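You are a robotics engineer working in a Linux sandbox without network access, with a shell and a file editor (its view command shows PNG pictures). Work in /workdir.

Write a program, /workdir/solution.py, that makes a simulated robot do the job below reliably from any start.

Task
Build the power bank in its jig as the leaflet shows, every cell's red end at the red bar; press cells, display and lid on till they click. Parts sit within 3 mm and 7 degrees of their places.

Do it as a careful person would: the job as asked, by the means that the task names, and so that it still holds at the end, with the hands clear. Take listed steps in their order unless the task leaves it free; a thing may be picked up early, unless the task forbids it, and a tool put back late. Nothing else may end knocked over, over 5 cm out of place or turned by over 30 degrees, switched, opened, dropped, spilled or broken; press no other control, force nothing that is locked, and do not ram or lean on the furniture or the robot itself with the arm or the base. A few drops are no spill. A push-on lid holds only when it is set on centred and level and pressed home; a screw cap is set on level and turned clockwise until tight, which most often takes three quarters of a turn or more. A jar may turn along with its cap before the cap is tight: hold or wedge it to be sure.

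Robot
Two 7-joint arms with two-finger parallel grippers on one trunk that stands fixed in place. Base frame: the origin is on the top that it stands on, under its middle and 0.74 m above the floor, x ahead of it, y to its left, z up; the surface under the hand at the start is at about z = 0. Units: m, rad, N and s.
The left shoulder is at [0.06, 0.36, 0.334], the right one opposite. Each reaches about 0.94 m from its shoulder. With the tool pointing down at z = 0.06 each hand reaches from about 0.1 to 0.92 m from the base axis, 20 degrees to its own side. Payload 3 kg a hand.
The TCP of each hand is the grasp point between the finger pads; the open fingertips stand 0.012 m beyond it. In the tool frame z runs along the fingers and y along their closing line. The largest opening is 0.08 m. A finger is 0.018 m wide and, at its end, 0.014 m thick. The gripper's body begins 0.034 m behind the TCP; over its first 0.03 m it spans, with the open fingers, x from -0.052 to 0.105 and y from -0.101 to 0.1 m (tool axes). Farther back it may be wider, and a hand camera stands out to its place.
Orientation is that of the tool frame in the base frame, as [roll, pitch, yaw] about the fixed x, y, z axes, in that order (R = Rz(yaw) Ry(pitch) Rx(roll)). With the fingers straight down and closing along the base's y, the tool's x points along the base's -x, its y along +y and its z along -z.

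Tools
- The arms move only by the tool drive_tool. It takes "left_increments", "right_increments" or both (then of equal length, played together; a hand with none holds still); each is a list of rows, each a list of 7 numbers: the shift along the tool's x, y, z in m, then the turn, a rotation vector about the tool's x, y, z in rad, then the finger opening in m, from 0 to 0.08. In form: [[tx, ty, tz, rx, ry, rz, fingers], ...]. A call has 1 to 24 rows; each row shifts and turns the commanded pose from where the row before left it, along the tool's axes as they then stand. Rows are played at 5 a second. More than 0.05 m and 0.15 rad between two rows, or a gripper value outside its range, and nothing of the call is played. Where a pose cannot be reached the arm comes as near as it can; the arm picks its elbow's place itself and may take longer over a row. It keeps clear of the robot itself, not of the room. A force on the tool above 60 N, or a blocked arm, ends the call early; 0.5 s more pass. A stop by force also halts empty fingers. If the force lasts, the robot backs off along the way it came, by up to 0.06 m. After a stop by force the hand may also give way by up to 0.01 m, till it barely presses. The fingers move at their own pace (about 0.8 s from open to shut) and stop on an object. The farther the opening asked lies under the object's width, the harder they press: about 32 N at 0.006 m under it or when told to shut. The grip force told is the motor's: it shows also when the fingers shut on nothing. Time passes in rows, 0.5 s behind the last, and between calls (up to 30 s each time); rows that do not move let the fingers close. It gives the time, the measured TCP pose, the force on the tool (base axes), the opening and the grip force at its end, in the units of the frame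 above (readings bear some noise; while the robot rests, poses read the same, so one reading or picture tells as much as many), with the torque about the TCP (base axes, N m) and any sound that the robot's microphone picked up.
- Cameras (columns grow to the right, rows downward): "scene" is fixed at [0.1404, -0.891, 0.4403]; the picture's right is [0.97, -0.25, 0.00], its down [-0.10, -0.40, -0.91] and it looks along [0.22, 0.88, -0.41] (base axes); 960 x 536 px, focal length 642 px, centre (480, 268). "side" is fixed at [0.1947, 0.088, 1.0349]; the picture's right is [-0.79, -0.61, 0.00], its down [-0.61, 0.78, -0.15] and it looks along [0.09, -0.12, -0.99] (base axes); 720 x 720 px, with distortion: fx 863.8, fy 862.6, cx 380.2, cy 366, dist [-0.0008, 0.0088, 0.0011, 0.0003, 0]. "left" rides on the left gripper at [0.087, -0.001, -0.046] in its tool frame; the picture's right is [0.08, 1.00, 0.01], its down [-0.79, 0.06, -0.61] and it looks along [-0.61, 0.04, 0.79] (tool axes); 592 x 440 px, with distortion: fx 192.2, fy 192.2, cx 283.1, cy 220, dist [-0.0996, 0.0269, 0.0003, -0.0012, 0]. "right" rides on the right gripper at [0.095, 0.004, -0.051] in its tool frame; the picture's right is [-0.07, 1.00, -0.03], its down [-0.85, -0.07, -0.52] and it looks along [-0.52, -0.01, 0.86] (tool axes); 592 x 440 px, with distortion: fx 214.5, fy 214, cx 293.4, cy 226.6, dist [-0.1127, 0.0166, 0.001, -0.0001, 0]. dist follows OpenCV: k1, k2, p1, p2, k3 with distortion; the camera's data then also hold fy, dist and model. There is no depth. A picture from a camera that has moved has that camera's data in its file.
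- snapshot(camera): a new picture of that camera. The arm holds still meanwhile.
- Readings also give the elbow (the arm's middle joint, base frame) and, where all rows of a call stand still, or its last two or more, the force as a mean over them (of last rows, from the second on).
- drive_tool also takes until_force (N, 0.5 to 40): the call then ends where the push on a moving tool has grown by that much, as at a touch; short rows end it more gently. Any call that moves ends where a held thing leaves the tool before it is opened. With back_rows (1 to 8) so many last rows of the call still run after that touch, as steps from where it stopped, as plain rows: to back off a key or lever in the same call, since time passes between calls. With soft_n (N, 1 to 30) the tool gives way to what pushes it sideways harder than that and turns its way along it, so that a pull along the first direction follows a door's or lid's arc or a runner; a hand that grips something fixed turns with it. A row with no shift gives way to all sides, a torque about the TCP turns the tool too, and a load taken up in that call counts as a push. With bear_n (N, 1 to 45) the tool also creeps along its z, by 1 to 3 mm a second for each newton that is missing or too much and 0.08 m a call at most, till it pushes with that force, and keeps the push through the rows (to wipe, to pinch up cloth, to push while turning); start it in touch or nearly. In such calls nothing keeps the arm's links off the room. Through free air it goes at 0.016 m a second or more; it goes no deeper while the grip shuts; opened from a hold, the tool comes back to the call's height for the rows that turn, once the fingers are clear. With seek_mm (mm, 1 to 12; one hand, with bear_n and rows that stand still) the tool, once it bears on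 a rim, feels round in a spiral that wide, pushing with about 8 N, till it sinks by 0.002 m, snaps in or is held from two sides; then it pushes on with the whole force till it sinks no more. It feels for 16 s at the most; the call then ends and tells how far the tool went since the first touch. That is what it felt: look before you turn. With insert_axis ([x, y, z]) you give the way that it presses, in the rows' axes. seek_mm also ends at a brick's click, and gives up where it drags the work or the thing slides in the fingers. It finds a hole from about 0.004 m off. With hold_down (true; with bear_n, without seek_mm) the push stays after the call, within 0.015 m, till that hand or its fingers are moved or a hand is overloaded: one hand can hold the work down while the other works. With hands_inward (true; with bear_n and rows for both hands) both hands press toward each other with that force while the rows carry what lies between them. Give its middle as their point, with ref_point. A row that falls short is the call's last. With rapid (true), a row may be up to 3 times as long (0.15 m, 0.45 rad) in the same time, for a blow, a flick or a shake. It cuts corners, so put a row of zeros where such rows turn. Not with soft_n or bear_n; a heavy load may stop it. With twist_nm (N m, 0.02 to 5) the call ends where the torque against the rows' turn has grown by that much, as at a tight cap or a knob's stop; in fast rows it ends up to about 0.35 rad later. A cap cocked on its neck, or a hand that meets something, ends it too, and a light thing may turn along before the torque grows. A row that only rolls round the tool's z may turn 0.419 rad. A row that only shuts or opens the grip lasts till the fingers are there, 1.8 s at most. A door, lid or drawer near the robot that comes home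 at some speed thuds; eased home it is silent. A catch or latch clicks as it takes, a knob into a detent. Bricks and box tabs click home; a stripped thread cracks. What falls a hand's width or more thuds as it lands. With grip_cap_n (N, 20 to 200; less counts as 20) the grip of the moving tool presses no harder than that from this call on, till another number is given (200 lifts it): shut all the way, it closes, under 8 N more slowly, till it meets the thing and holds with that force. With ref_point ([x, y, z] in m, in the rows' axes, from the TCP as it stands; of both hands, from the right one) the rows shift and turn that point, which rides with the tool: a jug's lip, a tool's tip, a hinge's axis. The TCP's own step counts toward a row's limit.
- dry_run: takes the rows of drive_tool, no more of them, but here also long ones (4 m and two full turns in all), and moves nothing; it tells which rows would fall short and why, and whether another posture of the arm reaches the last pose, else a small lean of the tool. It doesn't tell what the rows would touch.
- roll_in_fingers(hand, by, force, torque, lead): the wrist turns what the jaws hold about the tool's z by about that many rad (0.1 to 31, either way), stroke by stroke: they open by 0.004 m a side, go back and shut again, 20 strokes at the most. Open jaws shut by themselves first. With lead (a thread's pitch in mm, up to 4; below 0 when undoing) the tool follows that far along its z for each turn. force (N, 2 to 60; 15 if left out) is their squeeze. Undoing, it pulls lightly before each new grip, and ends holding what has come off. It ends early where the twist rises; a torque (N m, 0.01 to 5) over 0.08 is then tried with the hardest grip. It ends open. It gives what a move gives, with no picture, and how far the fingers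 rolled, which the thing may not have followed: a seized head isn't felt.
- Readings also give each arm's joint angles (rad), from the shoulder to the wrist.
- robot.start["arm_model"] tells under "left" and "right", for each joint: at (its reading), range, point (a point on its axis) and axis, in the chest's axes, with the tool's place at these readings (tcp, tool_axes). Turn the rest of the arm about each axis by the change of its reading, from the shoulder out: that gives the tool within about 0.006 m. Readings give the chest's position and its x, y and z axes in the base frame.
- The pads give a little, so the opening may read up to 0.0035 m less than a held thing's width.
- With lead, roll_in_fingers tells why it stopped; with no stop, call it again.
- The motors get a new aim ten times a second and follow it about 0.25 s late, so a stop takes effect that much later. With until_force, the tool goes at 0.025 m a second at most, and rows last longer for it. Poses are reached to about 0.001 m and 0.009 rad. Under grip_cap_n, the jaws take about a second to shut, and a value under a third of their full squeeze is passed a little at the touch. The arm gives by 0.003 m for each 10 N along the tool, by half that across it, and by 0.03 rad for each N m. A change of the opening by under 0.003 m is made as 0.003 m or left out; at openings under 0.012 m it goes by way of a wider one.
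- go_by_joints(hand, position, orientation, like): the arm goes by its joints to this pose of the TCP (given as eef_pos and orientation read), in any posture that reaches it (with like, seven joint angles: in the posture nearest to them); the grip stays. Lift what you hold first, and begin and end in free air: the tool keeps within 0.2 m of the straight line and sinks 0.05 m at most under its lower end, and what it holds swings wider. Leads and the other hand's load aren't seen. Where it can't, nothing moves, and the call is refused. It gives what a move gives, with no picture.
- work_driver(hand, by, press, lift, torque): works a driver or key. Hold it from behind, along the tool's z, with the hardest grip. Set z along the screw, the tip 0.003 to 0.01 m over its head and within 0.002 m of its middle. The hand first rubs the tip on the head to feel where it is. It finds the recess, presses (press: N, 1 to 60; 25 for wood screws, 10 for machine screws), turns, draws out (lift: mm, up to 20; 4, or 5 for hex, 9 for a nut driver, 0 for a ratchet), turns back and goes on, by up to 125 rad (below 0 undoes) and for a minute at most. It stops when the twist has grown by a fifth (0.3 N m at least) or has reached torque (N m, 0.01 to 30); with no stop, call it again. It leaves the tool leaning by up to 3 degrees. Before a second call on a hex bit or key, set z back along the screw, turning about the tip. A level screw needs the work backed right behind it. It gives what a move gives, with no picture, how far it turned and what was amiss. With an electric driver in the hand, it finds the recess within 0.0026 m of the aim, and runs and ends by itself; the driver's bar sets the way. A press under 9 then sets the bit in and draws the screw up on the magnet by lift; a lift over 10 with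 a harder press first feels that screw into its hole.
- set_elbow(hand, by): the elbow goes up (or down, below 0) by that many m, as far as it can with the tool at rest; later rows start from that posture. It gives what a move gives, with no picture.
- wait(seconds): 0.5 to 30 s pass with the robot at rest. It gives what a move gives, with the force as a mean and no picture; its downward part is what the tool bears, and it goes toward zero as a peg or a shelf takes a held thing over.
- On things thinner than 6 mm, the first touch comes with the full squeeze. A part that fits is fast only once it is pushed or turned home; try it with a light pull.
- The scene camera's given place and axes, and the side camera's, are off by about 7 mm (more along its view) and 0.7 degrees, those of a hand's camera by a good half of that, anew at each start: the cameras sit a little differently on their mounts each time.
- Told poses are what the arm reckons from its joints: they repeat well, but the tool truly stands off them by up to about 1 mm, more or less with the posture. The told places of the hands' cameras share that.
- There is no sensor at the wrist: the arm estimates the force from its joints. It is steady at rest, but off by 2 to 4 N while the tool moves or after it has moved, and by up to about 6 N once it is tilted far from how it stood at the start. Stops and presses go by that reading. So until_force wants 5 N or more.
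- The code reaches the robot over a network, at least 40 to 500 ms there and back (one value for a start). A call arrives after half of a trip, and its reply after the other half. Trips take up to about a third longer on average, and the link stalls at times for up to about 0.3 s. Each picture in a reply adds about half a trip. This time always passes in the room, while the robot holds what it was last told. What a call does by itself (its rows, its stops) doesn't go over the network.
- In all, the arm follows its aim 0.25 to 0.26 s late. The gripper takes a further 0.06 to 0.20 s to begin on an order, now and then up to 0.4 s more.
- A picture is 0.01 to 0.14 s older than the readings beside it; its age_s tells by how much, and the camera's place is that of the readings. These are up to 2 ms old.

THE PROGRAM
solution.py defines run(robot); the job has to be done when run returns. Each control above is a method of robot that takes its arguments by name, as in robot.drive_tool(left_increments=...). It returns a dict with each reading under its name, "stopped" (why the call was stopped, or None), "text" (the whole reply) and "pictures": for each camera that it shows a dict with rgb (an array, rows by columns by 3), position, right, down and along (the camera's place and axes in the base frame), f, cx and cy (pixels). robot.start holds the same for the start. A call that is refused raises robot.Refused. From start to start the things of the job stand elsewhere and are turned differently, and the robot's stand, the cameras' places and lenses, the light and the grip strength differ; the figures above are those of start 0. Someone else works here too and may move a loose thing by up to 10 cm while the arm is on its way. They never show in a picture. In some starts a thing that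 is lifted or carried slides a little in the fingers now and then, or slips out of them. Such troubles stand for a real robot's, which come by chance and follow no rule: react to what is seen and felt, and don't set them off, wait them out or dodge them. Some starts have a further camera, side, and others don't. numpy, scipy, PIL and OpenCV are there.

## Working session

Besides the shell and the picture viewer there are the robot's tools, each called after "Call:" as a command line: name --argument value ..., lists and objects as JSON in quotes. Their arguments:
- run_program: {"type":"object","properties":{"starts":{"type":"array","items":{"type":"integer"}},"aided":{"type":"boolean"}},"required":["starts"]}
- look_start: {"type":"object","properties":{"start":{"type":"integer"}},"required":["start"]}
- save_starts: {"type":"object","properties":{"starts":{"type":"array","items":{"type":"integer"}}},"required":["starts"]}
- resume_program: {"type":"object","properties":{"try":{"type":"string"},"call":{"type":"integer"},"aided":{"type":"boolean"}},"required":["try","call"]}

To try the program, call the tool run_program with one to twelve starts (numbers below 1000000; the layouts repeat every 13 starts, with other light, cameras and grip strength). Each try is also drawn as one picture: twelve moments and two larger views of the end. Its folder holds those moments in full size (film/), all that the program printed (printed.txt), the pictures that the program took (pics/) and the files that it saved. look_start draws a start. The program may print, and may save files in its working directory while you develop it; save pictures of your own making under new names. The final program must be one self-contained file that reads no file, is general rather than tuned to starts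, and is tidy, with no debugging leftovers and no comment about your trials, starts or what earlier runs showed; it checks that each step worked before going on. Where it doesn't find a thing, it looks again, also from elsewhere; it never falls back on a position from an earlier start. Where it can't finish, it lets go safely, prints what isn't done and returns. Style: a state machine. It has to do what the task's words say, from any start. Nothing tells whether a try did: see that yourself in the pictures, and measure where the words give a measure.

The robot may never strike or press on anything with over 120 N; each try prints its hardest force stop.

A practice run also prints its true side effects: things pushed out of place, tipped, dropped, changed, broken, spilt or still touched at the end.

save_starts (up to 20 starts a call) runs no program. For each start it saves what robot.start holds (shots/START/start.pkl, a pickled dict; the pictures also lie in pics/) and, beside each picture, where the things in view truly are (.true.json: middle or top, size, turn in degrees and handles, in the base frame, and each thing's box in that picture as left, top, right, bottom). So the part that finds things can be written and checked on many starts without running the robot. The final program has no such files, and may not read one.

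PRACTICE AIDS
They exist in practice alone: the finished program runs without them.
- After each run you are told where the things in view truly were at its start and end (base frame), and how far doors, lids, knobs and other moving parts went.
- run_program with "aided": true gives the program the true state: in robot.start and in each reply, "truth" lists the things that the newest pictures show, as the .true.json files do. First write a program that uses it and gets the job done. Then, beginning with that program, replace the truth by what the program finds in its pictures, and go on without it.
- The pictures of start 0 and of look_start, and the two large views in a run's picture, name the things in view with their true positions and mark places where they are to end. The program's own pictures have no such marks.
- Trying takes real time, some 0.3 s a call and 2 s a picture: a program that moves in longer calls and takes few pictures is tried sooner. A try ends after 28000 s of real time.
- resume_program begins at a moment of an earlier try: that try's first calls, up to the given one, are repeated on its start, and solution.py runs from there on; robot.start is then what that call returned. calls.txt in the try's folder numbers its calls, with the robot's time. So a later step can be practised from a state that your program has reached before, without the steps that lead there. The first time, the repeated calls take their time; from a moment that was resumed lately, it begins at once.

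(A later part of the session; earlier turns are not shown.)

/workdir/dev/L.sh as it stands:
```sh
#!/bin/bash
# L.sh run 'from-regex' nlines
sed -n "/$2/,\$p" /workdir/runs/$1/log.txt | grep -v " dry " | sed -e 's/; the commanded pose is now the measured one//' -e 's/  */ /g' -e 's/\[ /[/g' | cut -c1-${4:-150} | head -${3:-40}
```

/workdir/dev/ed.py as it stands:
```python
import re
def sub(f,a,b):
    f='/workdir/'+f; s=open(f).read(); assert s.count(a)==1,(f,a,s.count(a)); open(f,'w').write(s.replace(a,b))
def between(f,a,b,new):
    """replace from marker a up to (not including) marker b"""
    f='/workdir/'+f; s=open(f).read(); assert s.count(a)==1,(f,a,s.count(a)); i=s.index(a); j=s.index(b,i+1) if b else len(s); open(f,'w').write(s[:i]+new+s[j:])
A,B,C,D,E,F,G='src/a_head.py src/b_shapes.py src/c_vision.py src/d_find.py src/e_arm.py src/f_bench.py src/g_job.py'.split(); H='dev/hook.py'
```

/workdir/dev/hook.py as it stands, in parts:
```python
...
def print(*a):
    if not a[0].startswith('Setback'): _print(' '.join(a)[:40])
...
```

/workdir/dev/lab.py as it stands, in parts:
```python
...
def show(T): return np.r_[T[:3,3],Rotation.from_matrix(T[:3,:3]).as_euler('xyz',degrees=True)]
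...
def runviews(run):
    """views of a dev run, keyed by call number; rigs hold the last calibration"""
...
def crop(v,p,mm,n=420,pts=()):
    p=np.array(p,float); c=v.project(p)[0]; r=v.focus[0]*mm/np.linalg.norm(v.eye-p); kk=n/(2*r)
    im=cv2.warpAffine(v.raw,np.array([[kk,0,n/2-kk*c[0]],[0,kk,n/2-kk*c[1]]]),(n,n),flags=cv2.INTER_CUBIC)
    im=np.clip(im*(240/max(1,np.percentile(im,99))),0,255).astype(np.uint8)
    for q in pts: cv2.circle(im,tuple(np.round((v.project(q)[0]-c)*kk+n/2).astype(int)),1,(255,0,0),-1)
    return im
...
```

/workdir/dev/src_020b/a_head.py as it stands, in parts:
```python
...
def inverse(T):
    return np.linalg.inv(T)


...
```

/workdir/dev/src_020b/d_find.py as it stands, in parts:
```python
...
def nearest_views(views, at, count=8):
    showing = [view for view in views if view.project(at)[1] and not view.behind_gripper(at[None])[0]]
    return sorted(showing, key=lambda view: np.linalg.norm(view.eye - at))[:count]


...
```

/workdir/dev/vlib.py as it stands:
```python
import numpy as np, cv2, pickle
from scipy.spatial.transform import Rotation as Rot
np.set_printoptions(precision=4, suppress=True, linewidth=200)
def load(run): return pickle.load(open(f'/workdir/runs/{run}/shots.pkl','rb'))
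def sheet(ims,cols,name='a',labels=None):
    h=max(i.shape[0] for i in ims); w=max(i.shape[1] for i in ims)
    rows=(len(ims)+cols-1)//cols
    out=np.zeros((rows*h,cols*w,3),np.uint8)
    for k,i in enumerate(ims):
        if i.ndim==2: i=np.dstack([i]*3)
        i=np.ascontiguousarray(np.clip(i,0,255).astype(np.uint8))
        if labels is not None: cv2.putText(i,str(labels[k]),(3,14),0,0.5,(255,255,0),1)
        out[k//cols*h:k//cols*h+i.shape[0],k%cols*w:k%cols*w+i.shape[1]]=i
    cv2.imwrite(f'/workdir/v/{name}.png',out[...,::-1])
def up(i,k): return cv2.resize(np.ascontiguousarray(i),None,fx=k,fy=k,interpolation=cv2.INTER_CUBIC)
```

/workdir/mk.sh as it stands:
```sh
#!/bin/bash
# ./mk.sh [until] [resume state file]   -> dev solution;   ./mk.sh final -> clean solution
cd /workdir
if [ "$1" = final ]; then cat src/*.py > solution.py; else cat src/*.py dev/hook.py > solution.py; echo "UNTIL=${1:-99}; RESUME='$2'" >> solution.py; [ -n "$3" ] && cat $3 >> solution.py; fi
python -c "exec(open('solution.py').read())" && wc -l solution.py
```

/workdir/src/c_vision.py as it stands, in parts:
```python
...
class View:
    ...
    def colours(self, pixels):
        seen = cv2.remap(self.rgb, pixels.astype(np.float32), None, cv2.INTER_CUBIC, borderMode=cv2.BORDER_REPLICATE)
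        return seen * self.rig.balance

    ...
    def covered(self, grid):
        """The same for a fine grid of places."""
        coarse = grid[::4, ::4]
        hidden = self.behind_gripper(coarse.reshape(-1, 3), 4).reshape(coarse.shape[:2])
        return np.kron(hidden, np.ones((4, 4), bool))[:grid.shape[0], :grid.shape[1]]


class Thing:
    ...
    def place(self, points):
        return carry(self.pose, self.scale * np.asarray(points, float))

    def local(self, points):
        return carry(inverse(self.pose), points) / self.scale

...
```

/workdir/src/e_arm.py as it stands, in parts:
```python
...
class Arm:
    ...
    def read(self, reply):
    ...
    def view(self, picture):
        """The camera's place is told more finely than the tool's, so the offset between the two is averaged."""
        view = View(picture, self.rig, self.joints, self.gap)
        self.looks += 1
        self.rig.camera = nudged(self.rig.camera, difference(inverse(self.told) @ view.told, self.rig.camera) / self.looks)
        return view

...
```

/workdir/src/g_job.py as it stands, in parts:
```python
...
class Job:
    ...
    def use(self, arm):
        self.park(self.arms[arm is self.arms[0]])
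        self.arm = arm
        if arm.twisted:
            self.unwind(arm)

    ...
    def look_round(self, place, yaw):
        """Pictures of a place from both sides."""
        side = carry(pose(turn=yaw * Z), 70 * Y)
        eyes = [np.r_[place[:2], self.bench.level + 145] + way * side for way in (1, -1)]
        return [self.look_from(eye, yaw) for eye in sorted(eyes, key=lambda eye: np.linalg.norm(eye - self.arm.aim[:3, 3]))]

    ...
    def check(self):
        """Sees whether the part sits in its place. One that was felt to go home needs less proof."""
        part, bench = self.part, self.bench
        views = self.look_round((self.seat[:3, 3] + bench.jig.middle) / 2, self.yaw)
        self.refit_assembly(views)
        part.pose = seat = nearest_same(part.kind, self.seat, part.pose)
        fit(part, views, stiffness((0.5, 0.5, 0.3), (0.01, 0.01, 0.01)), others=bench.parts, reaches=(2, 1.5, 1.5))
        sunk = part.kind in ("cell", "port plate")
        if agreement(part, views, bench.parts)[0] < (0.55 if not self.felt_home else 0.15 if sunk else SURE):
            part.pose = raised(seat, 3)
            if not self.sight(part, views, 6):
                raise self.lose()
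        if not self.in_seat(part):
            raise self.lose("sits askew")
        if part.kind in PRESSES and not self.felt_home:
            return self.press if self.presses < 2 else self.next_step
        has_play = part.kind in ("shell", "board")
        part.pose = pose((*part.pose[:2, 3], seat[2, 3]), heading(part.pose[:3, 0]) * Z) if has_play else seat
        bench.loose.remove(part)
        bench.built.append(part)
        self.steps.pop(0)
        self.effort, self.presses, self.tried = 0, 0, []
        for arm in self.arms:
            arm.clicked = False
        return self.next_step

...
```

```bash
cd /workdir/dev && cat > t55.py <<'E'
exec(open('lab.py').read())
V,_=runviews('020_start58'); ns=[n for n,s in V.S.items() if s['state']=='survey']; late=V[min(n for n in V.S if n>max(ns))]
W=[V[n] for n in ns[:30]]; ims=[]
for t in late.things:
    if t.kind=='cell':
        v=nearest_views(W,t.middle)[0]; ims.append(crop(v,t.middle,60,260,[t.place((0,y,0)) for y in range(36,50)]))
        print(show(t.pose),[(x['yaw'],x['tilt']) for x in v.s['truth'] if x['name']=='round cell' and np.linalg.norm(1000*np.array(x['centre'])-t.middle)<10])
sheet(ims,6)
E
python t55.py; ./L.sh 020_start58 '== step 1 red' 14; ./L.sh 020_start58 '== step 5 cell' 60
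```

```text
[ 349.32  218.5     4.45    0.      0.   -101.8 ] [(-102.0, 4)]
[313.17 281.32   4.42   0.     0.    -9.8 ] [(170.0, 93)]
[393.76  48.13   0.28   0.     0.   -28.42] [(-29.0, 27)]
[285.9  324.12   3.35  -5.66   0.    19.39] [(20.0, 9)]
[199.51 110.06   0.     0.     0.   -54.06] [(126.0, 117)]
[171.72 244.44   2.54  -3.67   0.    83.53] [(84.0, 10)]
== step 1 red bar call 153 t 478 cpu 61 mb 361
 sight [159, 162] [-0.13 -0.08 -1.58 0. -0. 0.14] [0.96 0.87] foot 4.33
 sight [159, 162, 165] [-0.04 0.02 -0.01 0. -0. 0.01] [0.96 0.89 0.94] foot 4.32
 home 2 [0.22 0.2 -0.47 -0.08 1.66 0.07]
 approach left grip 2 at 0 cost 0.0 drop 0.0 [462. 195. 19.] [-0. 0. -1.77] [0. -0. -1.69]
 [168] feel [-0.28 -0.1 -0.71] z 18.54 F [-0.3 -2.1 0.2] gap 14.00
 grasp gap-width -1.02 hold [-0.39 0. -24.23 0. 0.07 -0. ]
 [174] sabotage left the tool at [339. -15. 50.]
 !! bring [174] the left arm was stopped: SABOTAGE: the held thing left the tool
 recover -> check
 base [179, 182] [0.13 0.02 -0.02] 0.65
 verdict True [0.2 -0.03] felt False share 0.91
== step 2 black bar call 182 t 516 cpu 62 mb 376
 [185] go_by_joints
== step 5 cell call 355 t 875 cpu 157 mb 579
 sight [360, 363] [-0.47 0.18 -0.54 0. -0. -0.17] [0.89 0.91] foot 0.40
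 sight [360, 363, 366] [0.04 -0.21 0.28 -0. 0. 0.04] [0.89 0.81 0.81] foot 0.69
 home 1 [0.11 0.23 0.01 0.35 2.02 1. ]
 approach left grip 65 at 0 cost 1.2 drop 7.0 [393. 48. 14.] [0. -0. -0.5] [-0. 0. -1.69]
 [368] feel [-0.29 -0.37 -0. ] z 13.60 F [-0.5 0.7 2.9] gap 76.70
 grasp gap-width -0.79 hold [0.32 0. -13.64 0. 0. -0. ]
 [374] sabotage left the tool at [338. 48. 60.]
 !! bring [374] the left arm was stopped: SABOTAGE: the held thing left the tool
 recover -> next_step
== step 5 cell call 378 t 902 cpu 160 mb 579
 stray cell [381] within 190: [486.71 -57.35 -0.29] tilt 0 share 0.70 TRUE [487. -58. 0.] 117 13s
 stray cell [395] within 25: [486.85 -56.98 -0.47] tilt 0 share 0.84 TRUE [487. -58. 0.] 117 8s
 search -> next_step
== step 5 cell call 404 t 959 cpu 182 mb 616
 sight [410, 413] [0.14 -0.12 -0.61 -0. -0. 0.38] [0.84 0.94] foot 4.50
 sight [410, 413, 416] [0.04 -0.04 0.11 0. 0. 0.06] [0.85 0.94 0.89] foot 4.62
 home 1 [-0.33 -0.44 -0.01 4.67 -2.66 4.69]
 approach left grip 65 at 0 cost 1.4 drop 7.0 [349. 218. 18.] [-0. -0. -1.77] [-0. 0. -1.69]
 [418] feel [0.37 -0.54 -0.02] z 17.51 F [-0.8 2. 1.5] gap 75.90
 grasp gap-width -0.79 hold [-0.38 -0. -13.51 -0. 0. 0. ]
 bring hold change [0.28 0.26 0. 0. 0. -0.12]
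 home 1 [0.08 -0.37 0.14 1.38 3.38 0.75]
 [426] feel [0.08 -0.67 0.22] z 30.98 F [-0.7 0.7 3.3] gap 67.50
 [432] feel [0.24 -0.79 12.58] z 39.38 F [-0.1 -1. 1.7] gap 21.60
 [433] feel [0.28 -0.81 2.3 ] z 39.18 F [-1.5 0.5 7.2] gap 21.60
 [434] feel [0.33 -0.91 4.7 ] z 39.08 F [-3.6 3.4 17.4] gap 21.60
 [435] feel [0.23 -0.46 6.9 ] z 38.78 F [-5.3 3.9 22.4] gap 21.60
 [436] feel [0.28 -0.22 9.3 ] z 38.68 F [-6.4 5.4 28.3] gap 21.60
 [437] feel [0.31 -0.02 11.7 ] z 38.58 F [-8.4 8. 37.7] gap 21.60
 [438] feel [0.23 0.28 12.99] z 38.48 F [-7.3 8.5 41.5] gap 21.60
 [439] feel [0.31 0.53 14.1 ] z 38.38 F [-9.6 12. 45.2] gap 21.60
 [440] feel [0.38 0.74 15.3 ] z 38.38 F [-10.6 13. 49.1] gap 21.60
 base [444, 447] [0.64 0.07 -0.05] 0.73 [0.69 -0.16 -0.08] 0.46
 sight [444, 447] [0.25 0.22 6.41 -0. -0.05 0.66] [0.76 0.18] foot 20.29
 !! check [447] the cell isn't where it was
 [452] go_by_joints
 recover -> next_step
== step 5 cell call 452 t 1028 cpu 186 mb 616
 stray cell [455] within 190: [309.47 47.55 18.69] tilt 15 share 0.78 TRUE [309. 47. 19.] 17 12s
 stray cell [467] within 25: [309.25 47.52 18.86] tilt 15 share 0.78 TRUE [309. 47. 19.] 17 9s
 search -> next_step
== step 5 cell call 476 t 1073 cpu 207 mb 616
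 sight [480, 483] [-0.19 0.03 0.35 -0.52 -0.13 -0.49] [0.66 0.76] foot 11.43
 sight [480, 483, 486] [-0. -0.02 -0.12 0.05 0.04 0.15] [0.61 0.75 0.87] foot 11.28
 home 1 [0.04 -0.43 0.48 -2.14 -2.74 -2.31]
 approach left grip 65 at 0 cost 2.3 drop 6.0 [305. 48. 35.] [-0.03 -0.26 -1.68] [-0. 0. -1.69]
 [488] feel [-0.08 -0.29 0.13] z 34.89 F [-2. -1. 1.1] gap 75.90
 grasp gap-width 1.41 hold [-0.05 -0. -16.48 -0. 0. 0. ]
 bring hold change [0.17 0.02 0. 0. -0. -0.16]
 home 4 [0.37 -0.09 -0.41 0.23 3.68 2.12]
 [499] heard: snap
 [499] feel [-0.64 0.1 0.82] z 33.51 F [0.1 0.4 1.6] gap 69.70
 [505] feel [0.11 -0.71 5.11] z 31.91 F [-0.5 0.7 0.1] gap 21.60
 [506] feel [-0.07 -0.58 2.3 ] z 31.71 F [1.2 1.6 5.3] gap 21.80
 [507] feel [0.23 -0.73 4.7 ] z 31.61 F [0. 1.7 15.2] gap 21.60
 base [511, 514] [-0.1 -0.69 0.14] 0.65 [0.16 -0.27 0.12] 0.62
 verdict True [0.3 -0.14] felt True share 0.67
== step 6 cell call 514 t 1136 cpu 208 mb 616
 sight [519, 522] [0.02 0.32 -0.61 -0. -0. 0.05] [0.92 0.95] foot 0.06
```

View /workdir/v/a.png

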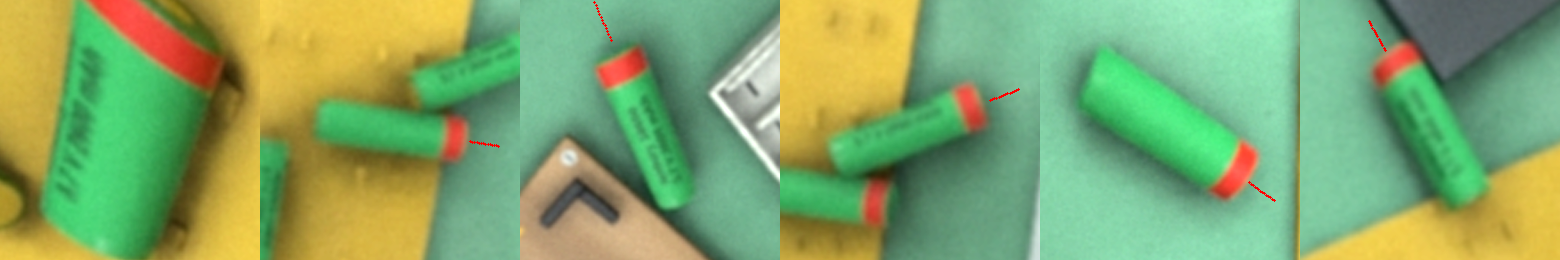

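```bash
cd /workdir/dev && ./L.sh 020_start58 '== step 2 black' 26; cat > t55.py <<'E'
exec(open('lab.py').read())
V,_=runviews('020_start58'); jig=V[447].things[0]
ns=[182,max(n for n,s in V.S.items() if s['step']==2),355,444,447,514]
sheet([crop(V[n],jig.place((-35,0,10)),75,440) for n in ns],3,labels=ns)
for n in ns: print(n,[(x['name'][:5],jig.local(1000*np.array(x['centre'])).round().tolist(),x['tilt'],x['yaw']) for x in V.S[n]['truth'] if 'bar' in x['name']])
E
python t55.py
```

```text
== step 2 black bar call 182 t 516 cpu 62 mb 376
 [185] go_by_joints
 sight [189, 192] [0.09 -0.17 -0.06 0. 0. -0. ] [0.92 0.95] foot 4.08
 sight [189, 192, 195] [-0.03 -0.01 -0.01 0. 0. -0.02] [0.92 0.95 0.91] foot 4.07
 home 1 [-0.75 -0.04 -0.06 2.41 3.12 1.85]
 approach left grip 2 at 0 cost 0.2 drop 0.0 [421. 203. 19.] [0. -0. -1.77] [-0. 0. -1.69]
 [197] feel [-0.75 0.26 -0.19] z 18.81 F [-1.1 0.8 1.6] gap 14.00
 grasp gap-width -1.02 hold [0.02 0. -24.8 0. -0.1 -0. ]
 [203] sabotage left the tool at [283. 17. 60.]
 !! bring [203] the left arm was stopped: SABOTAGE: the held thing left the tool
 recover -> next_step
== step 2 black bar call 207 t 541 cpu 62 mb 387
 stray black bar [210] within 190: [308.29 80.48 10.89] tilt 90 share 0.89 TRUE [308. 80. 11.] 92 52s
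 stray black bar [222] within 25: [308.21 80.45 10.95] tilt 90 share 0.81 TRUE [308. 80. 11.] 92 34s
 search -> next_step
== step 2 black bar call 231 t 698 cpu 149 mb 579
 sight [235, 238] [-0.1 -0.08 -0.07 0. 0. 0.12] [0.81 0.81] foot 4.37
 sight [235, 238, 241] [0.16 0.07 0.02 -0. -0.01 -0.1 ] [0.79 0.81 0.77] foot 4.59
 home 2 [0.37 0.08 0.22 2.87 -0.48 -0.58]
 approach left grip 17 at -45 cost 5.4 drop 0.0 [321. 128. 13.] [-0.21 0.06 -1.83] [-0.79 -0. 0. ]
 [244] feel [0.3 0.22 -0.11] z 11.63 F [0. 0.8 2.1] gap 24.10
 grasp gap-width -1.42 hold [47.53 8.96 -10.91 90. -0.13 -0. ]
 bring -> hand_over
 [250] TRUTH off [-1.34 -0.73 -0.21] tilt 47
 take right grip 2 at 36 cost 2.9 [417.99 -16.97 138.64 0.79 -0.01 0. 3.14]
 [255] TRUTH off [10.06 -0.27 103.8 ] tilt 47
182 [('red c', [-23.0, 35.0, 11.0], 0, -97.0), ('black', [-239.0, 88.0, 4.0], 0, -102.0)]
288 [('red c', [-25.0, 24.0, 15.0], 90, -99.0), ('black', [-24.0, -33.0, 11.0], 0, -97.0)]
355 [('red c', [-25.0, 24.0, 15.0], 90, -99.0), ('black', [-25.0, -33.0, 11.0], 0, -97.0)]
444 [('red c', [-24.0, 19.0, 32.0], 92, -97.0), ('black', [-24.0, -33.0, 11.0], 0, -97.0)]
447 [('red c', [-22.0, 0.0, 13.0], 90, -119.0), ('black', [-24.0, -34.0, 11.0], 5, -97.0)]
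514 [('red c', [-9.0, 6.0, 13.0], 91, -129.0), ('black', [-24.0, -35.0, 17.0], 8, -97.0)]
```

View /workdir/v/a.png

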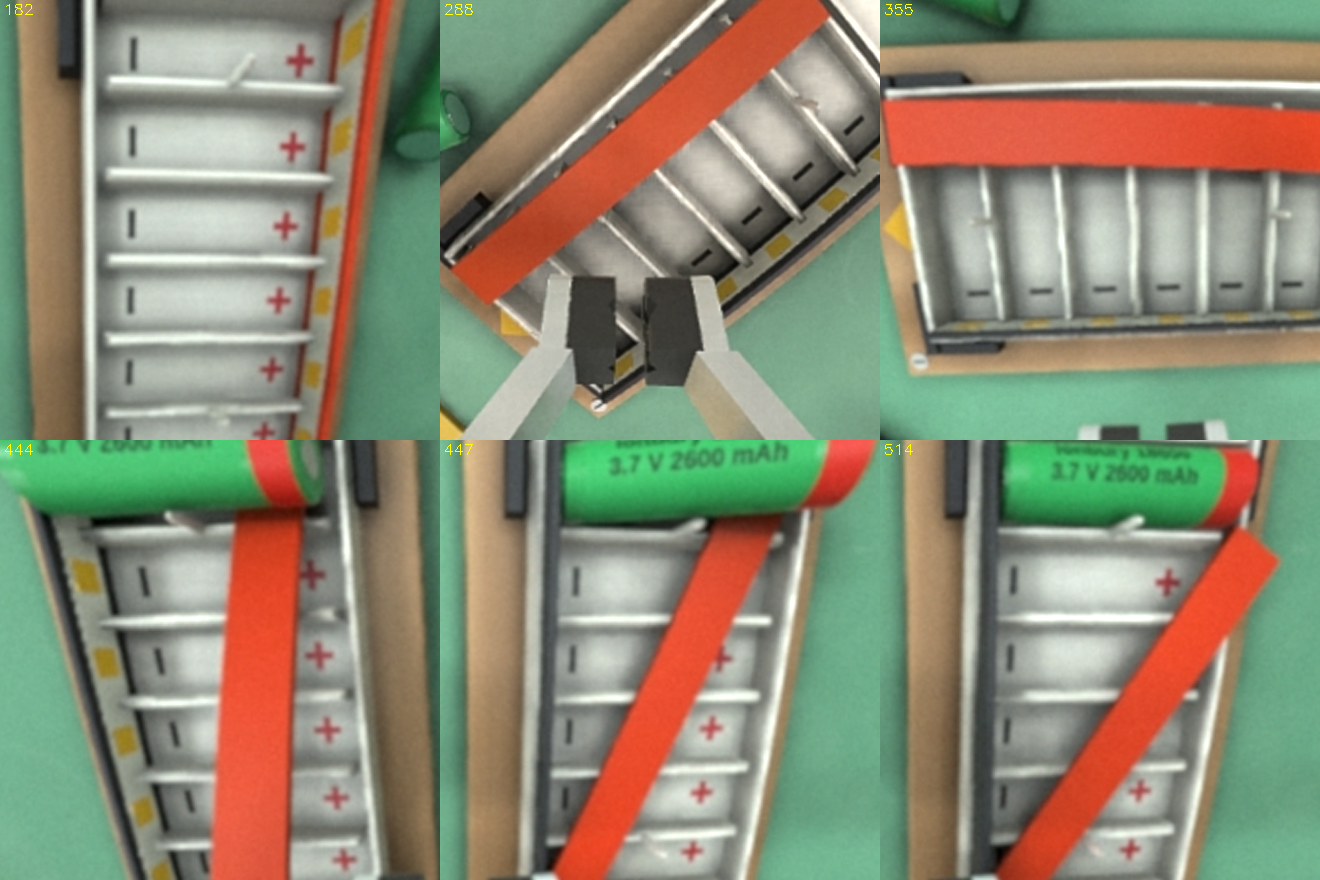

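```bash
cd /workdir/dev && ./L.sh 020_start58 'take right grip 2' 22; cat > t55.py <<'E'
exec(open('lab.py').read())
V,_=runviews('020_start58'); jig=V[447].things[0]
for n in V.S:
  if 175<n<290: print(n,V.S[n]['state'],[(x['name'][:5],jig.local(1000*np.array(x['centre'])).round().tolist(),x['tilt'],x['yaw']) for x in V.S[n]['truth'] or [] if 'red c' in x['name']])
E
python t55.py
```

```text
 take right grip 2 at 36 cost 2.9 [417.99 -16.97 138.64 0.79 -0.01 0. 3.14]
 [255] TRUTH off [10.06 -0.27 103.8 ] tilt 47
 [257] TRUTH off [9.75 -0.32 48.57] tilt 47
 [259] TRUTH off [9.81 -1.03 16.29] tilt 47
 [261] feel [0.26 0.12 -0.49] z 138.18 F [-2.6 -0.8 -1. ] gap 14.30
 [263] TRUTH off [10.2 0.58 4.54] tilt 47
 taken [-0.37 -0. 0.21 0. -0.16 0. ] gap 1.4 [-2.6 -1. -0.8]
 hand_over hold change [9.23 -8.96 13.74 -0.04 -127.14 -127.14]
 bring hold change [-0.12 0.1 -0. -0. -0. -0.04]
 home 3 [-0.14 -0.02 -0.19 -6.13 -1.45 0.08]
 [274] feel [-0.09 0.09 -0.3 ] z 24.85 F [-1.3 -0.9 2.2] gap 1.40
 base [282, 288] [-0.5 -0.06 -0.14] 0.57
 verdict True [0.69 0.26] felt True share 0.72
== step 3 board call 288 t 800 cpu 156 mb 579
 [291] go_by_joints
 sight [295, 298] [-0.22 0.06 0.24 -0. 0. 0.26] [0.92 0.95] foot 11.94
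 sight [295, 298, 301] [0.01 0. -0.08 0. -0. -0.06] [0.9 0.95 0.9 ] foot 11.86
 home 2 [0. 0.37 0.03 -0.76 6.47 2.33]
 approach right grip 29 at 13 cost 0.8 drop 0.0 [343. -219. 19.] [-0. -0. 1.45] [-0. 0. 1.45]
 [304] feel [-0.09 -0.14 0.09] z 19.29 F [-0.9 -1.7 0.3] gap 36.70
 grasp gap-width -1.07 hold [13.82 -9.54 -17.18 -0. 0. 180. ]
 bring hold change [0.28 -0.11 0. -0. -0. 0.07]
179 check [('red c', [-23.0, 35.0, 11.0], 0, -97.0)]
182 check [('red c', [-23.0, 35.0, 11.0], 0, -97.0)]
189 approach [('red c', [-23.0, 35.0, 11.0], 0, -97.0)]
192 approach [('red c', [-23.0, 35.0, 11.0], 0, -97.0)]
195 approach [('red c', [-23.0, 35.0, 11.0], 0, -97.0)]
199 grasp [('red c', [-23.0, 35.0, 11.0], 0, -97.0)]
210 search [('red c', [-23.0, 35.0, 11.0], 0, -97.0)]
213 search [('red c', [-23.0, 35.0, 11.0], 0, -97.0)]
216 search [('red c', [-23.0, 35.0, 11.0], 0, -97.0)]
219 search [('red c', [-23.0, 35.0, 11.0], 0, -97.0)]
222 search [('red c', [-23.0, 35.0, 11.0], 0, -97.0)]
225 search [('red c', [-23.0, 35.0, 11.0], 0, -97.0)]
228 search [('red c', [-23.0, 35.0, 11.0], 0, -97.0)]
231 search [('red c', [-23.0, 35.0, 11.0], 0, -97.0)]
235 approach [('red c', [-23.0, 35.0, 11.0], 0, -97.0)]
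238 approach [('red c', [-23.0, 35.0, 11.0], 0, -97.0)]
241 approach [('red c', [-23.0, 35.0, 11.0], 0, -97.0)]
246 grasp [('red c', [-23.0, 35.0, 11.0], 0, -97.0)]
250 hand_over [('red c', [-23.0, 35.0, 11.0], 0, -97.0)]
255 hand_over [('red c', [-23.0, 35.0, 11.0], 0, -97.0)]
257 hand_over [('red c', [-23.0, 35.0, 11.0], 0, -97.0)]
259 hand_over [('red c', [-23.0, 35.0, 11.0], 0, -97.0)]
263 hand_over [('red c', [-23.0, 35.0, 11.0], 0, -97.0)]
270 bring [('red c', [-23.0, 35.0, 11.0], 0, -97.0)]
282 check [('red c', [-25.0, 24.0, 15.0], 90, -99.0)]
288 check [('red c', [-25.0, 24.0, 15.0], 90, -99.0)]
```

```bash
cd /workdir/dev && sed -n '/take right grip 2/,+22p' ../runs/020_start58/log.txt | grep dry | cut -c1-250; sed -n 268,289p ../runs/020_start58/calls.txt | tr '\n' ';'; cat > t55.py <<'E'
exec(open('lab.py').read())
V,_=runviews('020_start58'); jig=V[447].things[0]
ns=[179,263,270,282]
for n in ns+[288]: print(n,show(inverse(jig.pose)@V[n].tool),V[n].joints)
sheet([V[n].raw for n in ns],2,labels=ns)
E
python t55.py
```

```text
    [277] dry right hand would fall short: row 2, 3 (row 2: joint 1 at its end (1 is at the shoulder); short by 0.027 m and 0.105 rad; another posture of the arm reaches the last pose)
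    [278] dry right hand would fall short: row 3, 4, 5 (row 3: joint 1, 2 at its end (1 is at the shoulder); short by 0.013 m and 0.052 rad; another posture of the arm reaches the last pose)
    [279] dry right hand would fall short: row 3, 4, 5 (row 3: joint 1 at its end (1 is at the shoulder); short by 0.017 m and 0.07 rad; another posture of the arm reaches the last pose)
    [283] dry right hand would fall short: row 2, 3 (row 2: joint 1, 2 at its end (1 is at the shoulder); short by 0.016 m and 0.14 rad; another posture of the arm reaches the last pose)
    [284] dry right hand would fall short: row 3, 4, 5 (row 3: joint 1, 2 at its end (1 is at the shoulder); short by 0.019 m and 0.279 rad; another posture of the arm reaches the last pose)
    [285] dry right hand would fall short: row 3, 4, 5 (row 3: joint 1, 2 at its end (1 is at the shoulder); short by 0.025 m and 0.209 rad; another posture of the arm reaches the last pose)
268 377.4 s dry_run;269 382.6 s drive_tool;270 382.7 s snapshot;271 384.2 s drive_tool;272 385.5 s drive_tool;273 386.9 s drive_tool;274 389.7 s drive_tool;275 391.1 s drive_tool;276 392.4 s drive_tool;277 392.6 s dry_run;278 392.7 s dry_run;279 392.7 s dry_run;280 392.8 s dry_run;281 395.8 s drive_tool;282 395.9 s snapshot;283 396.0 s dry_run;284 396.1 s dry_run;285 396.1 s dry_run;286 396.2 s dry_run;287 400.6 s drive_tool;288 400.8 s snapshot;289 401.1 s dry_run;179 [  28.53  131.96   60.64 -179.83  -22.68 -134.25] [ 0.23  0.87  0.75  1.74 -0.59  1.22  0.35]
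263 [ -33.45  116.88  139.82 -134.86    0.08   96.42] [ 2.42 -0.8  -1.86  2.66  0.17 -0.12 -3.  ]
270 [  12.52  -34.96   52.14 -179.95    0.3     0.01] [ 2.85 -0.54 -2.11  2.67 -1.23  0.48  0.41]
282 [-57.64 -51.3   60.02 179.91 -22.91 -45.83] [ 2.86 -1.25 -1.85  2.25 -1.09  1.31  1.12]
288 [ -48.44    5.72   59.47 -179.95  -22.97   45.68] [ 2.86 -1.39 -1.75  2.33 -1.64  1.71 -0.22]
```

View /workdir/v/a.png

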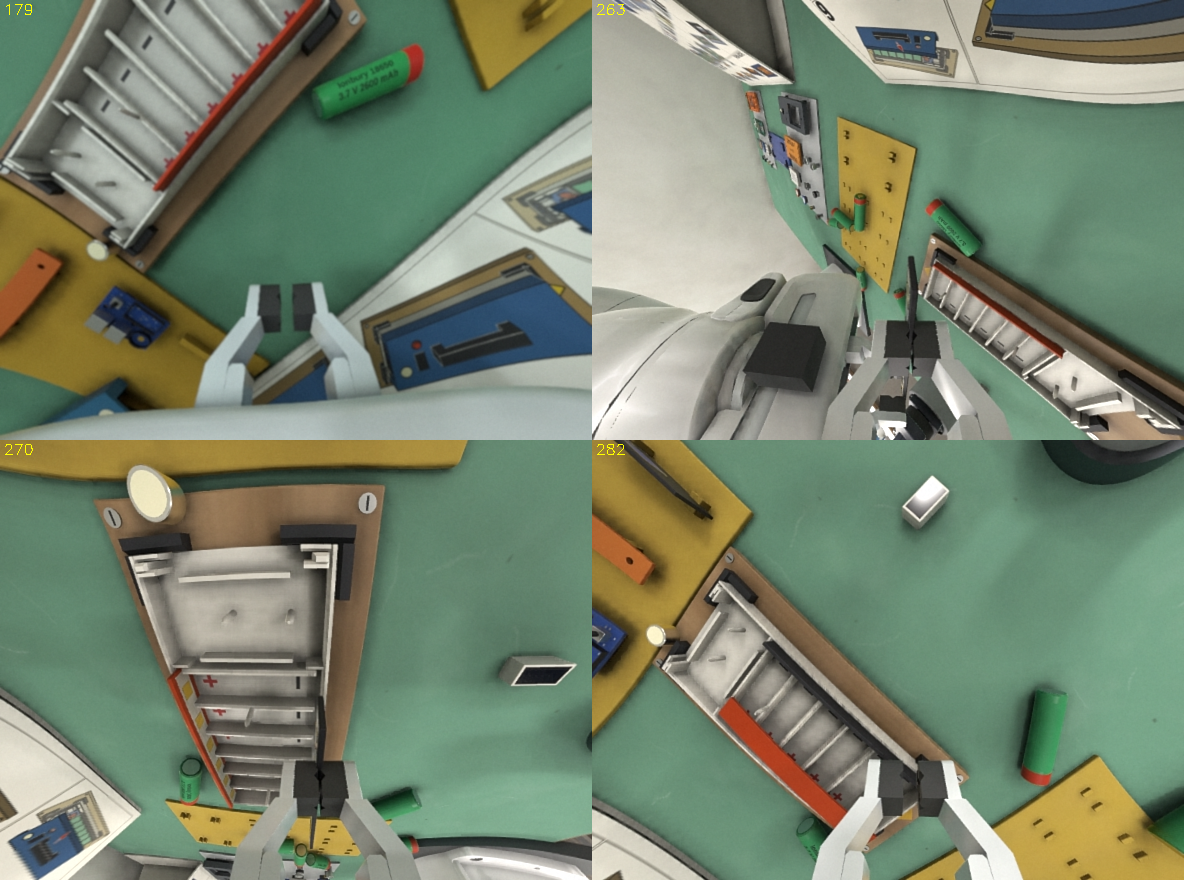

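```bash
cd /workdir; cat dev/t44.py; sed -n '/^def calibrate_by_landmarks/,/^def calibrate_by_edges/p' src/c_vision.py; grep -n "def plan_view" -A14 src/c_vision.py;  grep -n "^def \|^class " src/c_vision.py src/d_find.py src/b_shapes.py | cut -d: -f3 | cut -c1-90 | tr '\n' ';'
```

```text
exec(open('t18.py').read().split("def test")[0])
import resource
cv2.setNumThreads(1)
mb=lambda s:print(s,resource.getrusage(0).ru_maxrss//1024,f'{time.process_time():.1f}')
mb('import'); W,jig,level,T=survey_views('020_start57'); mb('views'); rigs=[W[0].rig,W[-1].rig]; E=[r.error for r in rigs]
calibrate_by_landmarks(W,rigs); mb('landmarks')
for r,e in zip(rigs,E): r.error=e
for v in W: v.correct()
b=Bench([A(-360),A(360)]); b.plan=Plan(W,6); mb('plan'); b.find_fixtures(b.plan); b.find_jig(b.plan); mb('jig'); b.find_parts(b.plan); mb('parts')
t=[x for x in b.loose if x.kind=='shell'][0]; print(show(t.pose),[x for x in T if x[0]=='shell'])
V,_=runviews('020_start57'); print(show(V[124].part.pose),show(V[130].part.pose)); b.loose.remove(t)
print(show(b.find_stray(t,[V[n] for n in (135,138,141,144)],190).pose)); mb('stray')
sheet([overlay(V[130].part,V[n],n=500) for n in (124,127,130)],3)
def calibrate_by_landmarks(views, rigs):
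    """Finds the rigs' errors from spots that show in two pictures. Returns the spots' places."""
    marks = [landmarks(view) for view in views]
    owners, sights = [], []
    for i, j in itertools.combinations([i for i, mark in enumerate(marks) if mark], 2):
        if 50 < np.linalg.norm(views[i].eye - views[j].eye) < 300:
            for best, second in cv2.BFMatcher().knnMatch(marks[i][1], marks[j][1], k=2):
                if best.distance < min(0.75 * second.distance, 220):
                    owners.append((i, j))
                    sights.append((marks[i][0][best.queryIdx], marks[j][0][best.trainIdx]))
    owners, sights = np.array(owners, int).reshape(-1, 2).T, np.array(sights).reshape(-1, 2, 3).transpose(1, 0, 2)

    def meet(errors):
        poses = np.array([nudged(view.told, view.effect @ errors.reshape(-1, 13)[rigs.index(view.rig)])
                          for view in views])[owners]
        return meeting(poses[..., :3, 3], np.einsum("knij,knj->kni", poses[..., :3, :3], sights))

    errors, doubt = np.concatenate([rig.error for rig in rigs]), np.tile(MOUNT_DOUBT, len(rigs))
    for tolerance in np.geomspace(0.03, 0.0015, 12):
        places, lengths, miss = meet(errors)
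        sound = (lengths.min(0) > 100) & (lengths.max(0) < 600) & (places[:, 2] > -40)
        rows = np.array([(meet(errors + 1e-3 * step)[2] - miss) * 1e3 for step in np.diag(doubt)]).T
        weighted = rows.T * sound / (1 + (miss / tolerance) ** 2) ** 2 / (3 * tolerance) ** 2
        errors = errors - doubt * np.linalg.solve(weighted @ rows + np.eye(len(doubt)), weighted @ miss + errors / doubt)
    for rig, error in zip(rigs, errors.reshape(-1, 13)):
        rig.error = error
    for view in views:
        view.correct()
    places, _, miss = meet(errors)
    return places[sound & (np.abs(miss) < 0.002)]


def balance_colours(rig, views):
    """Takes the palest things that a camera has seen for white, and the commonest green for the bench top's."""
    own = [view for view in views if view.rig is rig]
    rgb = np.concatenate([cv2.resize(view.rgb, (74, 55), interpolation=cv2.INTER_AREA).reshape(-1, 3) for view in own])
    rgb = rgb[rgb.max(1) < 245]
    white = rgb[rgb.min(1) >= np.percentile(rgb.min(1), 90)].mean(0)
    rig.balance = (180 / white).astype(np.float32)
    rgb = rgb * rig.balance
    r, g, b = np.median(rgb[colour_maps(rgb[None])[TOP][0] > 0.5], axis=0)
    rig.green = np.float32([-2.4, (2.4 * r + 1.4 * b) / g, -1.4])
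360:def plan_view(view, height, grain, radius):
361-    """The picture as seen from straight above, on the level at this height: image, what is seen, places."""
362-    steps = np.arange(-radius, radius, grain, dtype=np.float32)
363-    places = np.dstack([*np.meshgrid(view.eye[0] + steps, view.eye[1] - steps), np.full((len(steps),) * 2, height)])
364-    pixels, seen = view.project(places)
365-    return view.colours(pixels), seen & ~view.covered(places), places
366-
367-
368-def landmarks(view):
369-    """Lines of sight, in the camera's axes, to distinct spots of a picture, and their descriptions."""
370-    grain = 0.8 * view.eye[2] / view.focus[0]
371-    image, seen, places = plan_view(view, 0, grain, 1.5 * view.eye[2])
372-    grey = image.mean(-1)
373-    grey = np.clip(grey * 220 / np.percentile(grey[seen], 99), 0, 255).astype(np.uint8)
374-    spots, looks = cv2.SIFT_create(900, contrastThreshold=0.02).detectAndCompute(
def finger_boxes(gap);def crossed(points, eye, boxes);class Rig;class View;class Thing;def tints(rgb, rig);def tinted(view, colour, blur);def edges_in_view(thing, view, others);class Edges;def sensitivity(gradient, placed, pivot);def stiffness(shift, turn, axes=np.eye(3));def agreement(thing, views, others=());def slide(thing, views, steps, others=(), blur=0);def shake(thing, views, others=());def slide_lengthwise(thing, views, others=());def lattice(*spans);def fit(thing, views, belief, expected=None, others=(), reaches=(5, 3, 1.5, 1.5));def calibrate_by_edges(things, views, rigs, reaches=(3, 2, 1.5, 1.5));def plan_view(view, height, grain, radius);def landmarks(view);def meeting(eyes, rays);def calibrate_by_landmarks(views, rigs);def balance_colours(rig, views);def ramp(value, start, end);def colour_maps(rgb);class Plan;def area(x, y, at=(0, 0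));def border(x, y, beyond=0);def circle(radius);def patch_of(colour, x, y, inset);def turns(stop, step);def likeness(thing, views, others=());def nearest_views(views, at, count=8);def levelled(thing);def best_fit(guesses, views, others=(), tilt=0.1);def sightings(kind, plan, scales, level, others=(), tries=6);def pattern_of(thing);def evidence(thing, views, others=());def right_way_round(thing, views, others=(), tilt=1e-4);def guesses_at(last, plans, within, count=4);def strays(last, plans, within, others=());def rounded(radius, count=3);class Shape;def leaflet_shape();def trunk_shape();def foot_shape();def neighbours_shape();def jig_shape();def bay_x(index);def shell_shape();def bar_shape(colour, back);def board_shape();def plate_shape();def cell_shape();def strap_shape();def button_shape();def reflector_shape();def display_shape();def lid_shape();def fallen_bar_shape(colour, back);def fallen_plate_shape();def fallen_reflector_shape();def fallen_display_shape();
```

```bash
cd /workdir && sed -n 374,381p src/c_vision.py; grep -n "setNumThreads" src/*.py; cd dev; sed -i '$d' t44.py; python t44.py
```

```text
    spots, looks = cv2.SIFT_create(900, contrastThreshold=0.02).detectAndCompute(
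        grey, cv2.erode(seen.astype(np.uint8), np.ones((9, 9))))
    small = [i for i, spot in enumerate(spots) if spot.size < 10]
    if len(small) < 3:
        return None
    at = np.array([spots[i].pt for i in small]) - 0.25
    found = places[0, 0] + grain * np.c_[at[:, 0], -at[:, 1], np.zeros(len(at))]
    return unit((found - view.eye) @ view.pose[:3, :3]), looks[small]
import 83 0.6
views 154 0.8
landmarks 319 12.2
plan 319 13.5
jig 319 17.7
parts 319 33.9
[446.62  34.58  -7.72  -0.     0.   -89.56] [('shell', array([447.,  35.,   3.]), -90.0)]
[446.2   35.13  -7.17  -0.     0.   -89.56] [446.63  24.24  -7.     0.    -0.   -89.55]
[446.67  34.8   -7.84   0.     0.   -89.52]
stray 319 40.9
```

```bash
cd /workdir && grep -n "plan_view" src/*.py && python - <<'E'
exec(open('dev/ed.py').read())
sub(C,'''    return view.colours(pixels), seen & ~view.covered(places), places
''','''    seen &= ~view.covered(places)
    x, y, width, depth = cv2.boundingRect(seen.astype(np.uint8))
    return [layer[y:y + depth, x:x + width] for layer in (view.colours(pixels), seen, places)]
''')
sub(G,'''        part, bench = self.part, self.bench
        views = self.look_round((self.seat''','''        part, bench = self.part, self.bench
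        self.use(self.arm)
        views = self.look_round((self.seat''')
E
cd dev; python t44.py | grep -v '^\['; cd ..; ./mk.sh
```

```text
src/c_vision.py:360:def plan_view(view, height, grain, radius):
src/c_vision.py:371:    image, seen, places = plan_view(view, 0, grain, 1.5 * view.eye[2])
import 83 0.6
views 153 0.8
landmarks 309 11.9
plan 309 13.2
jig 309 17.5
parts 309 34.6
stray 309 42.0
2409 solution.py
```

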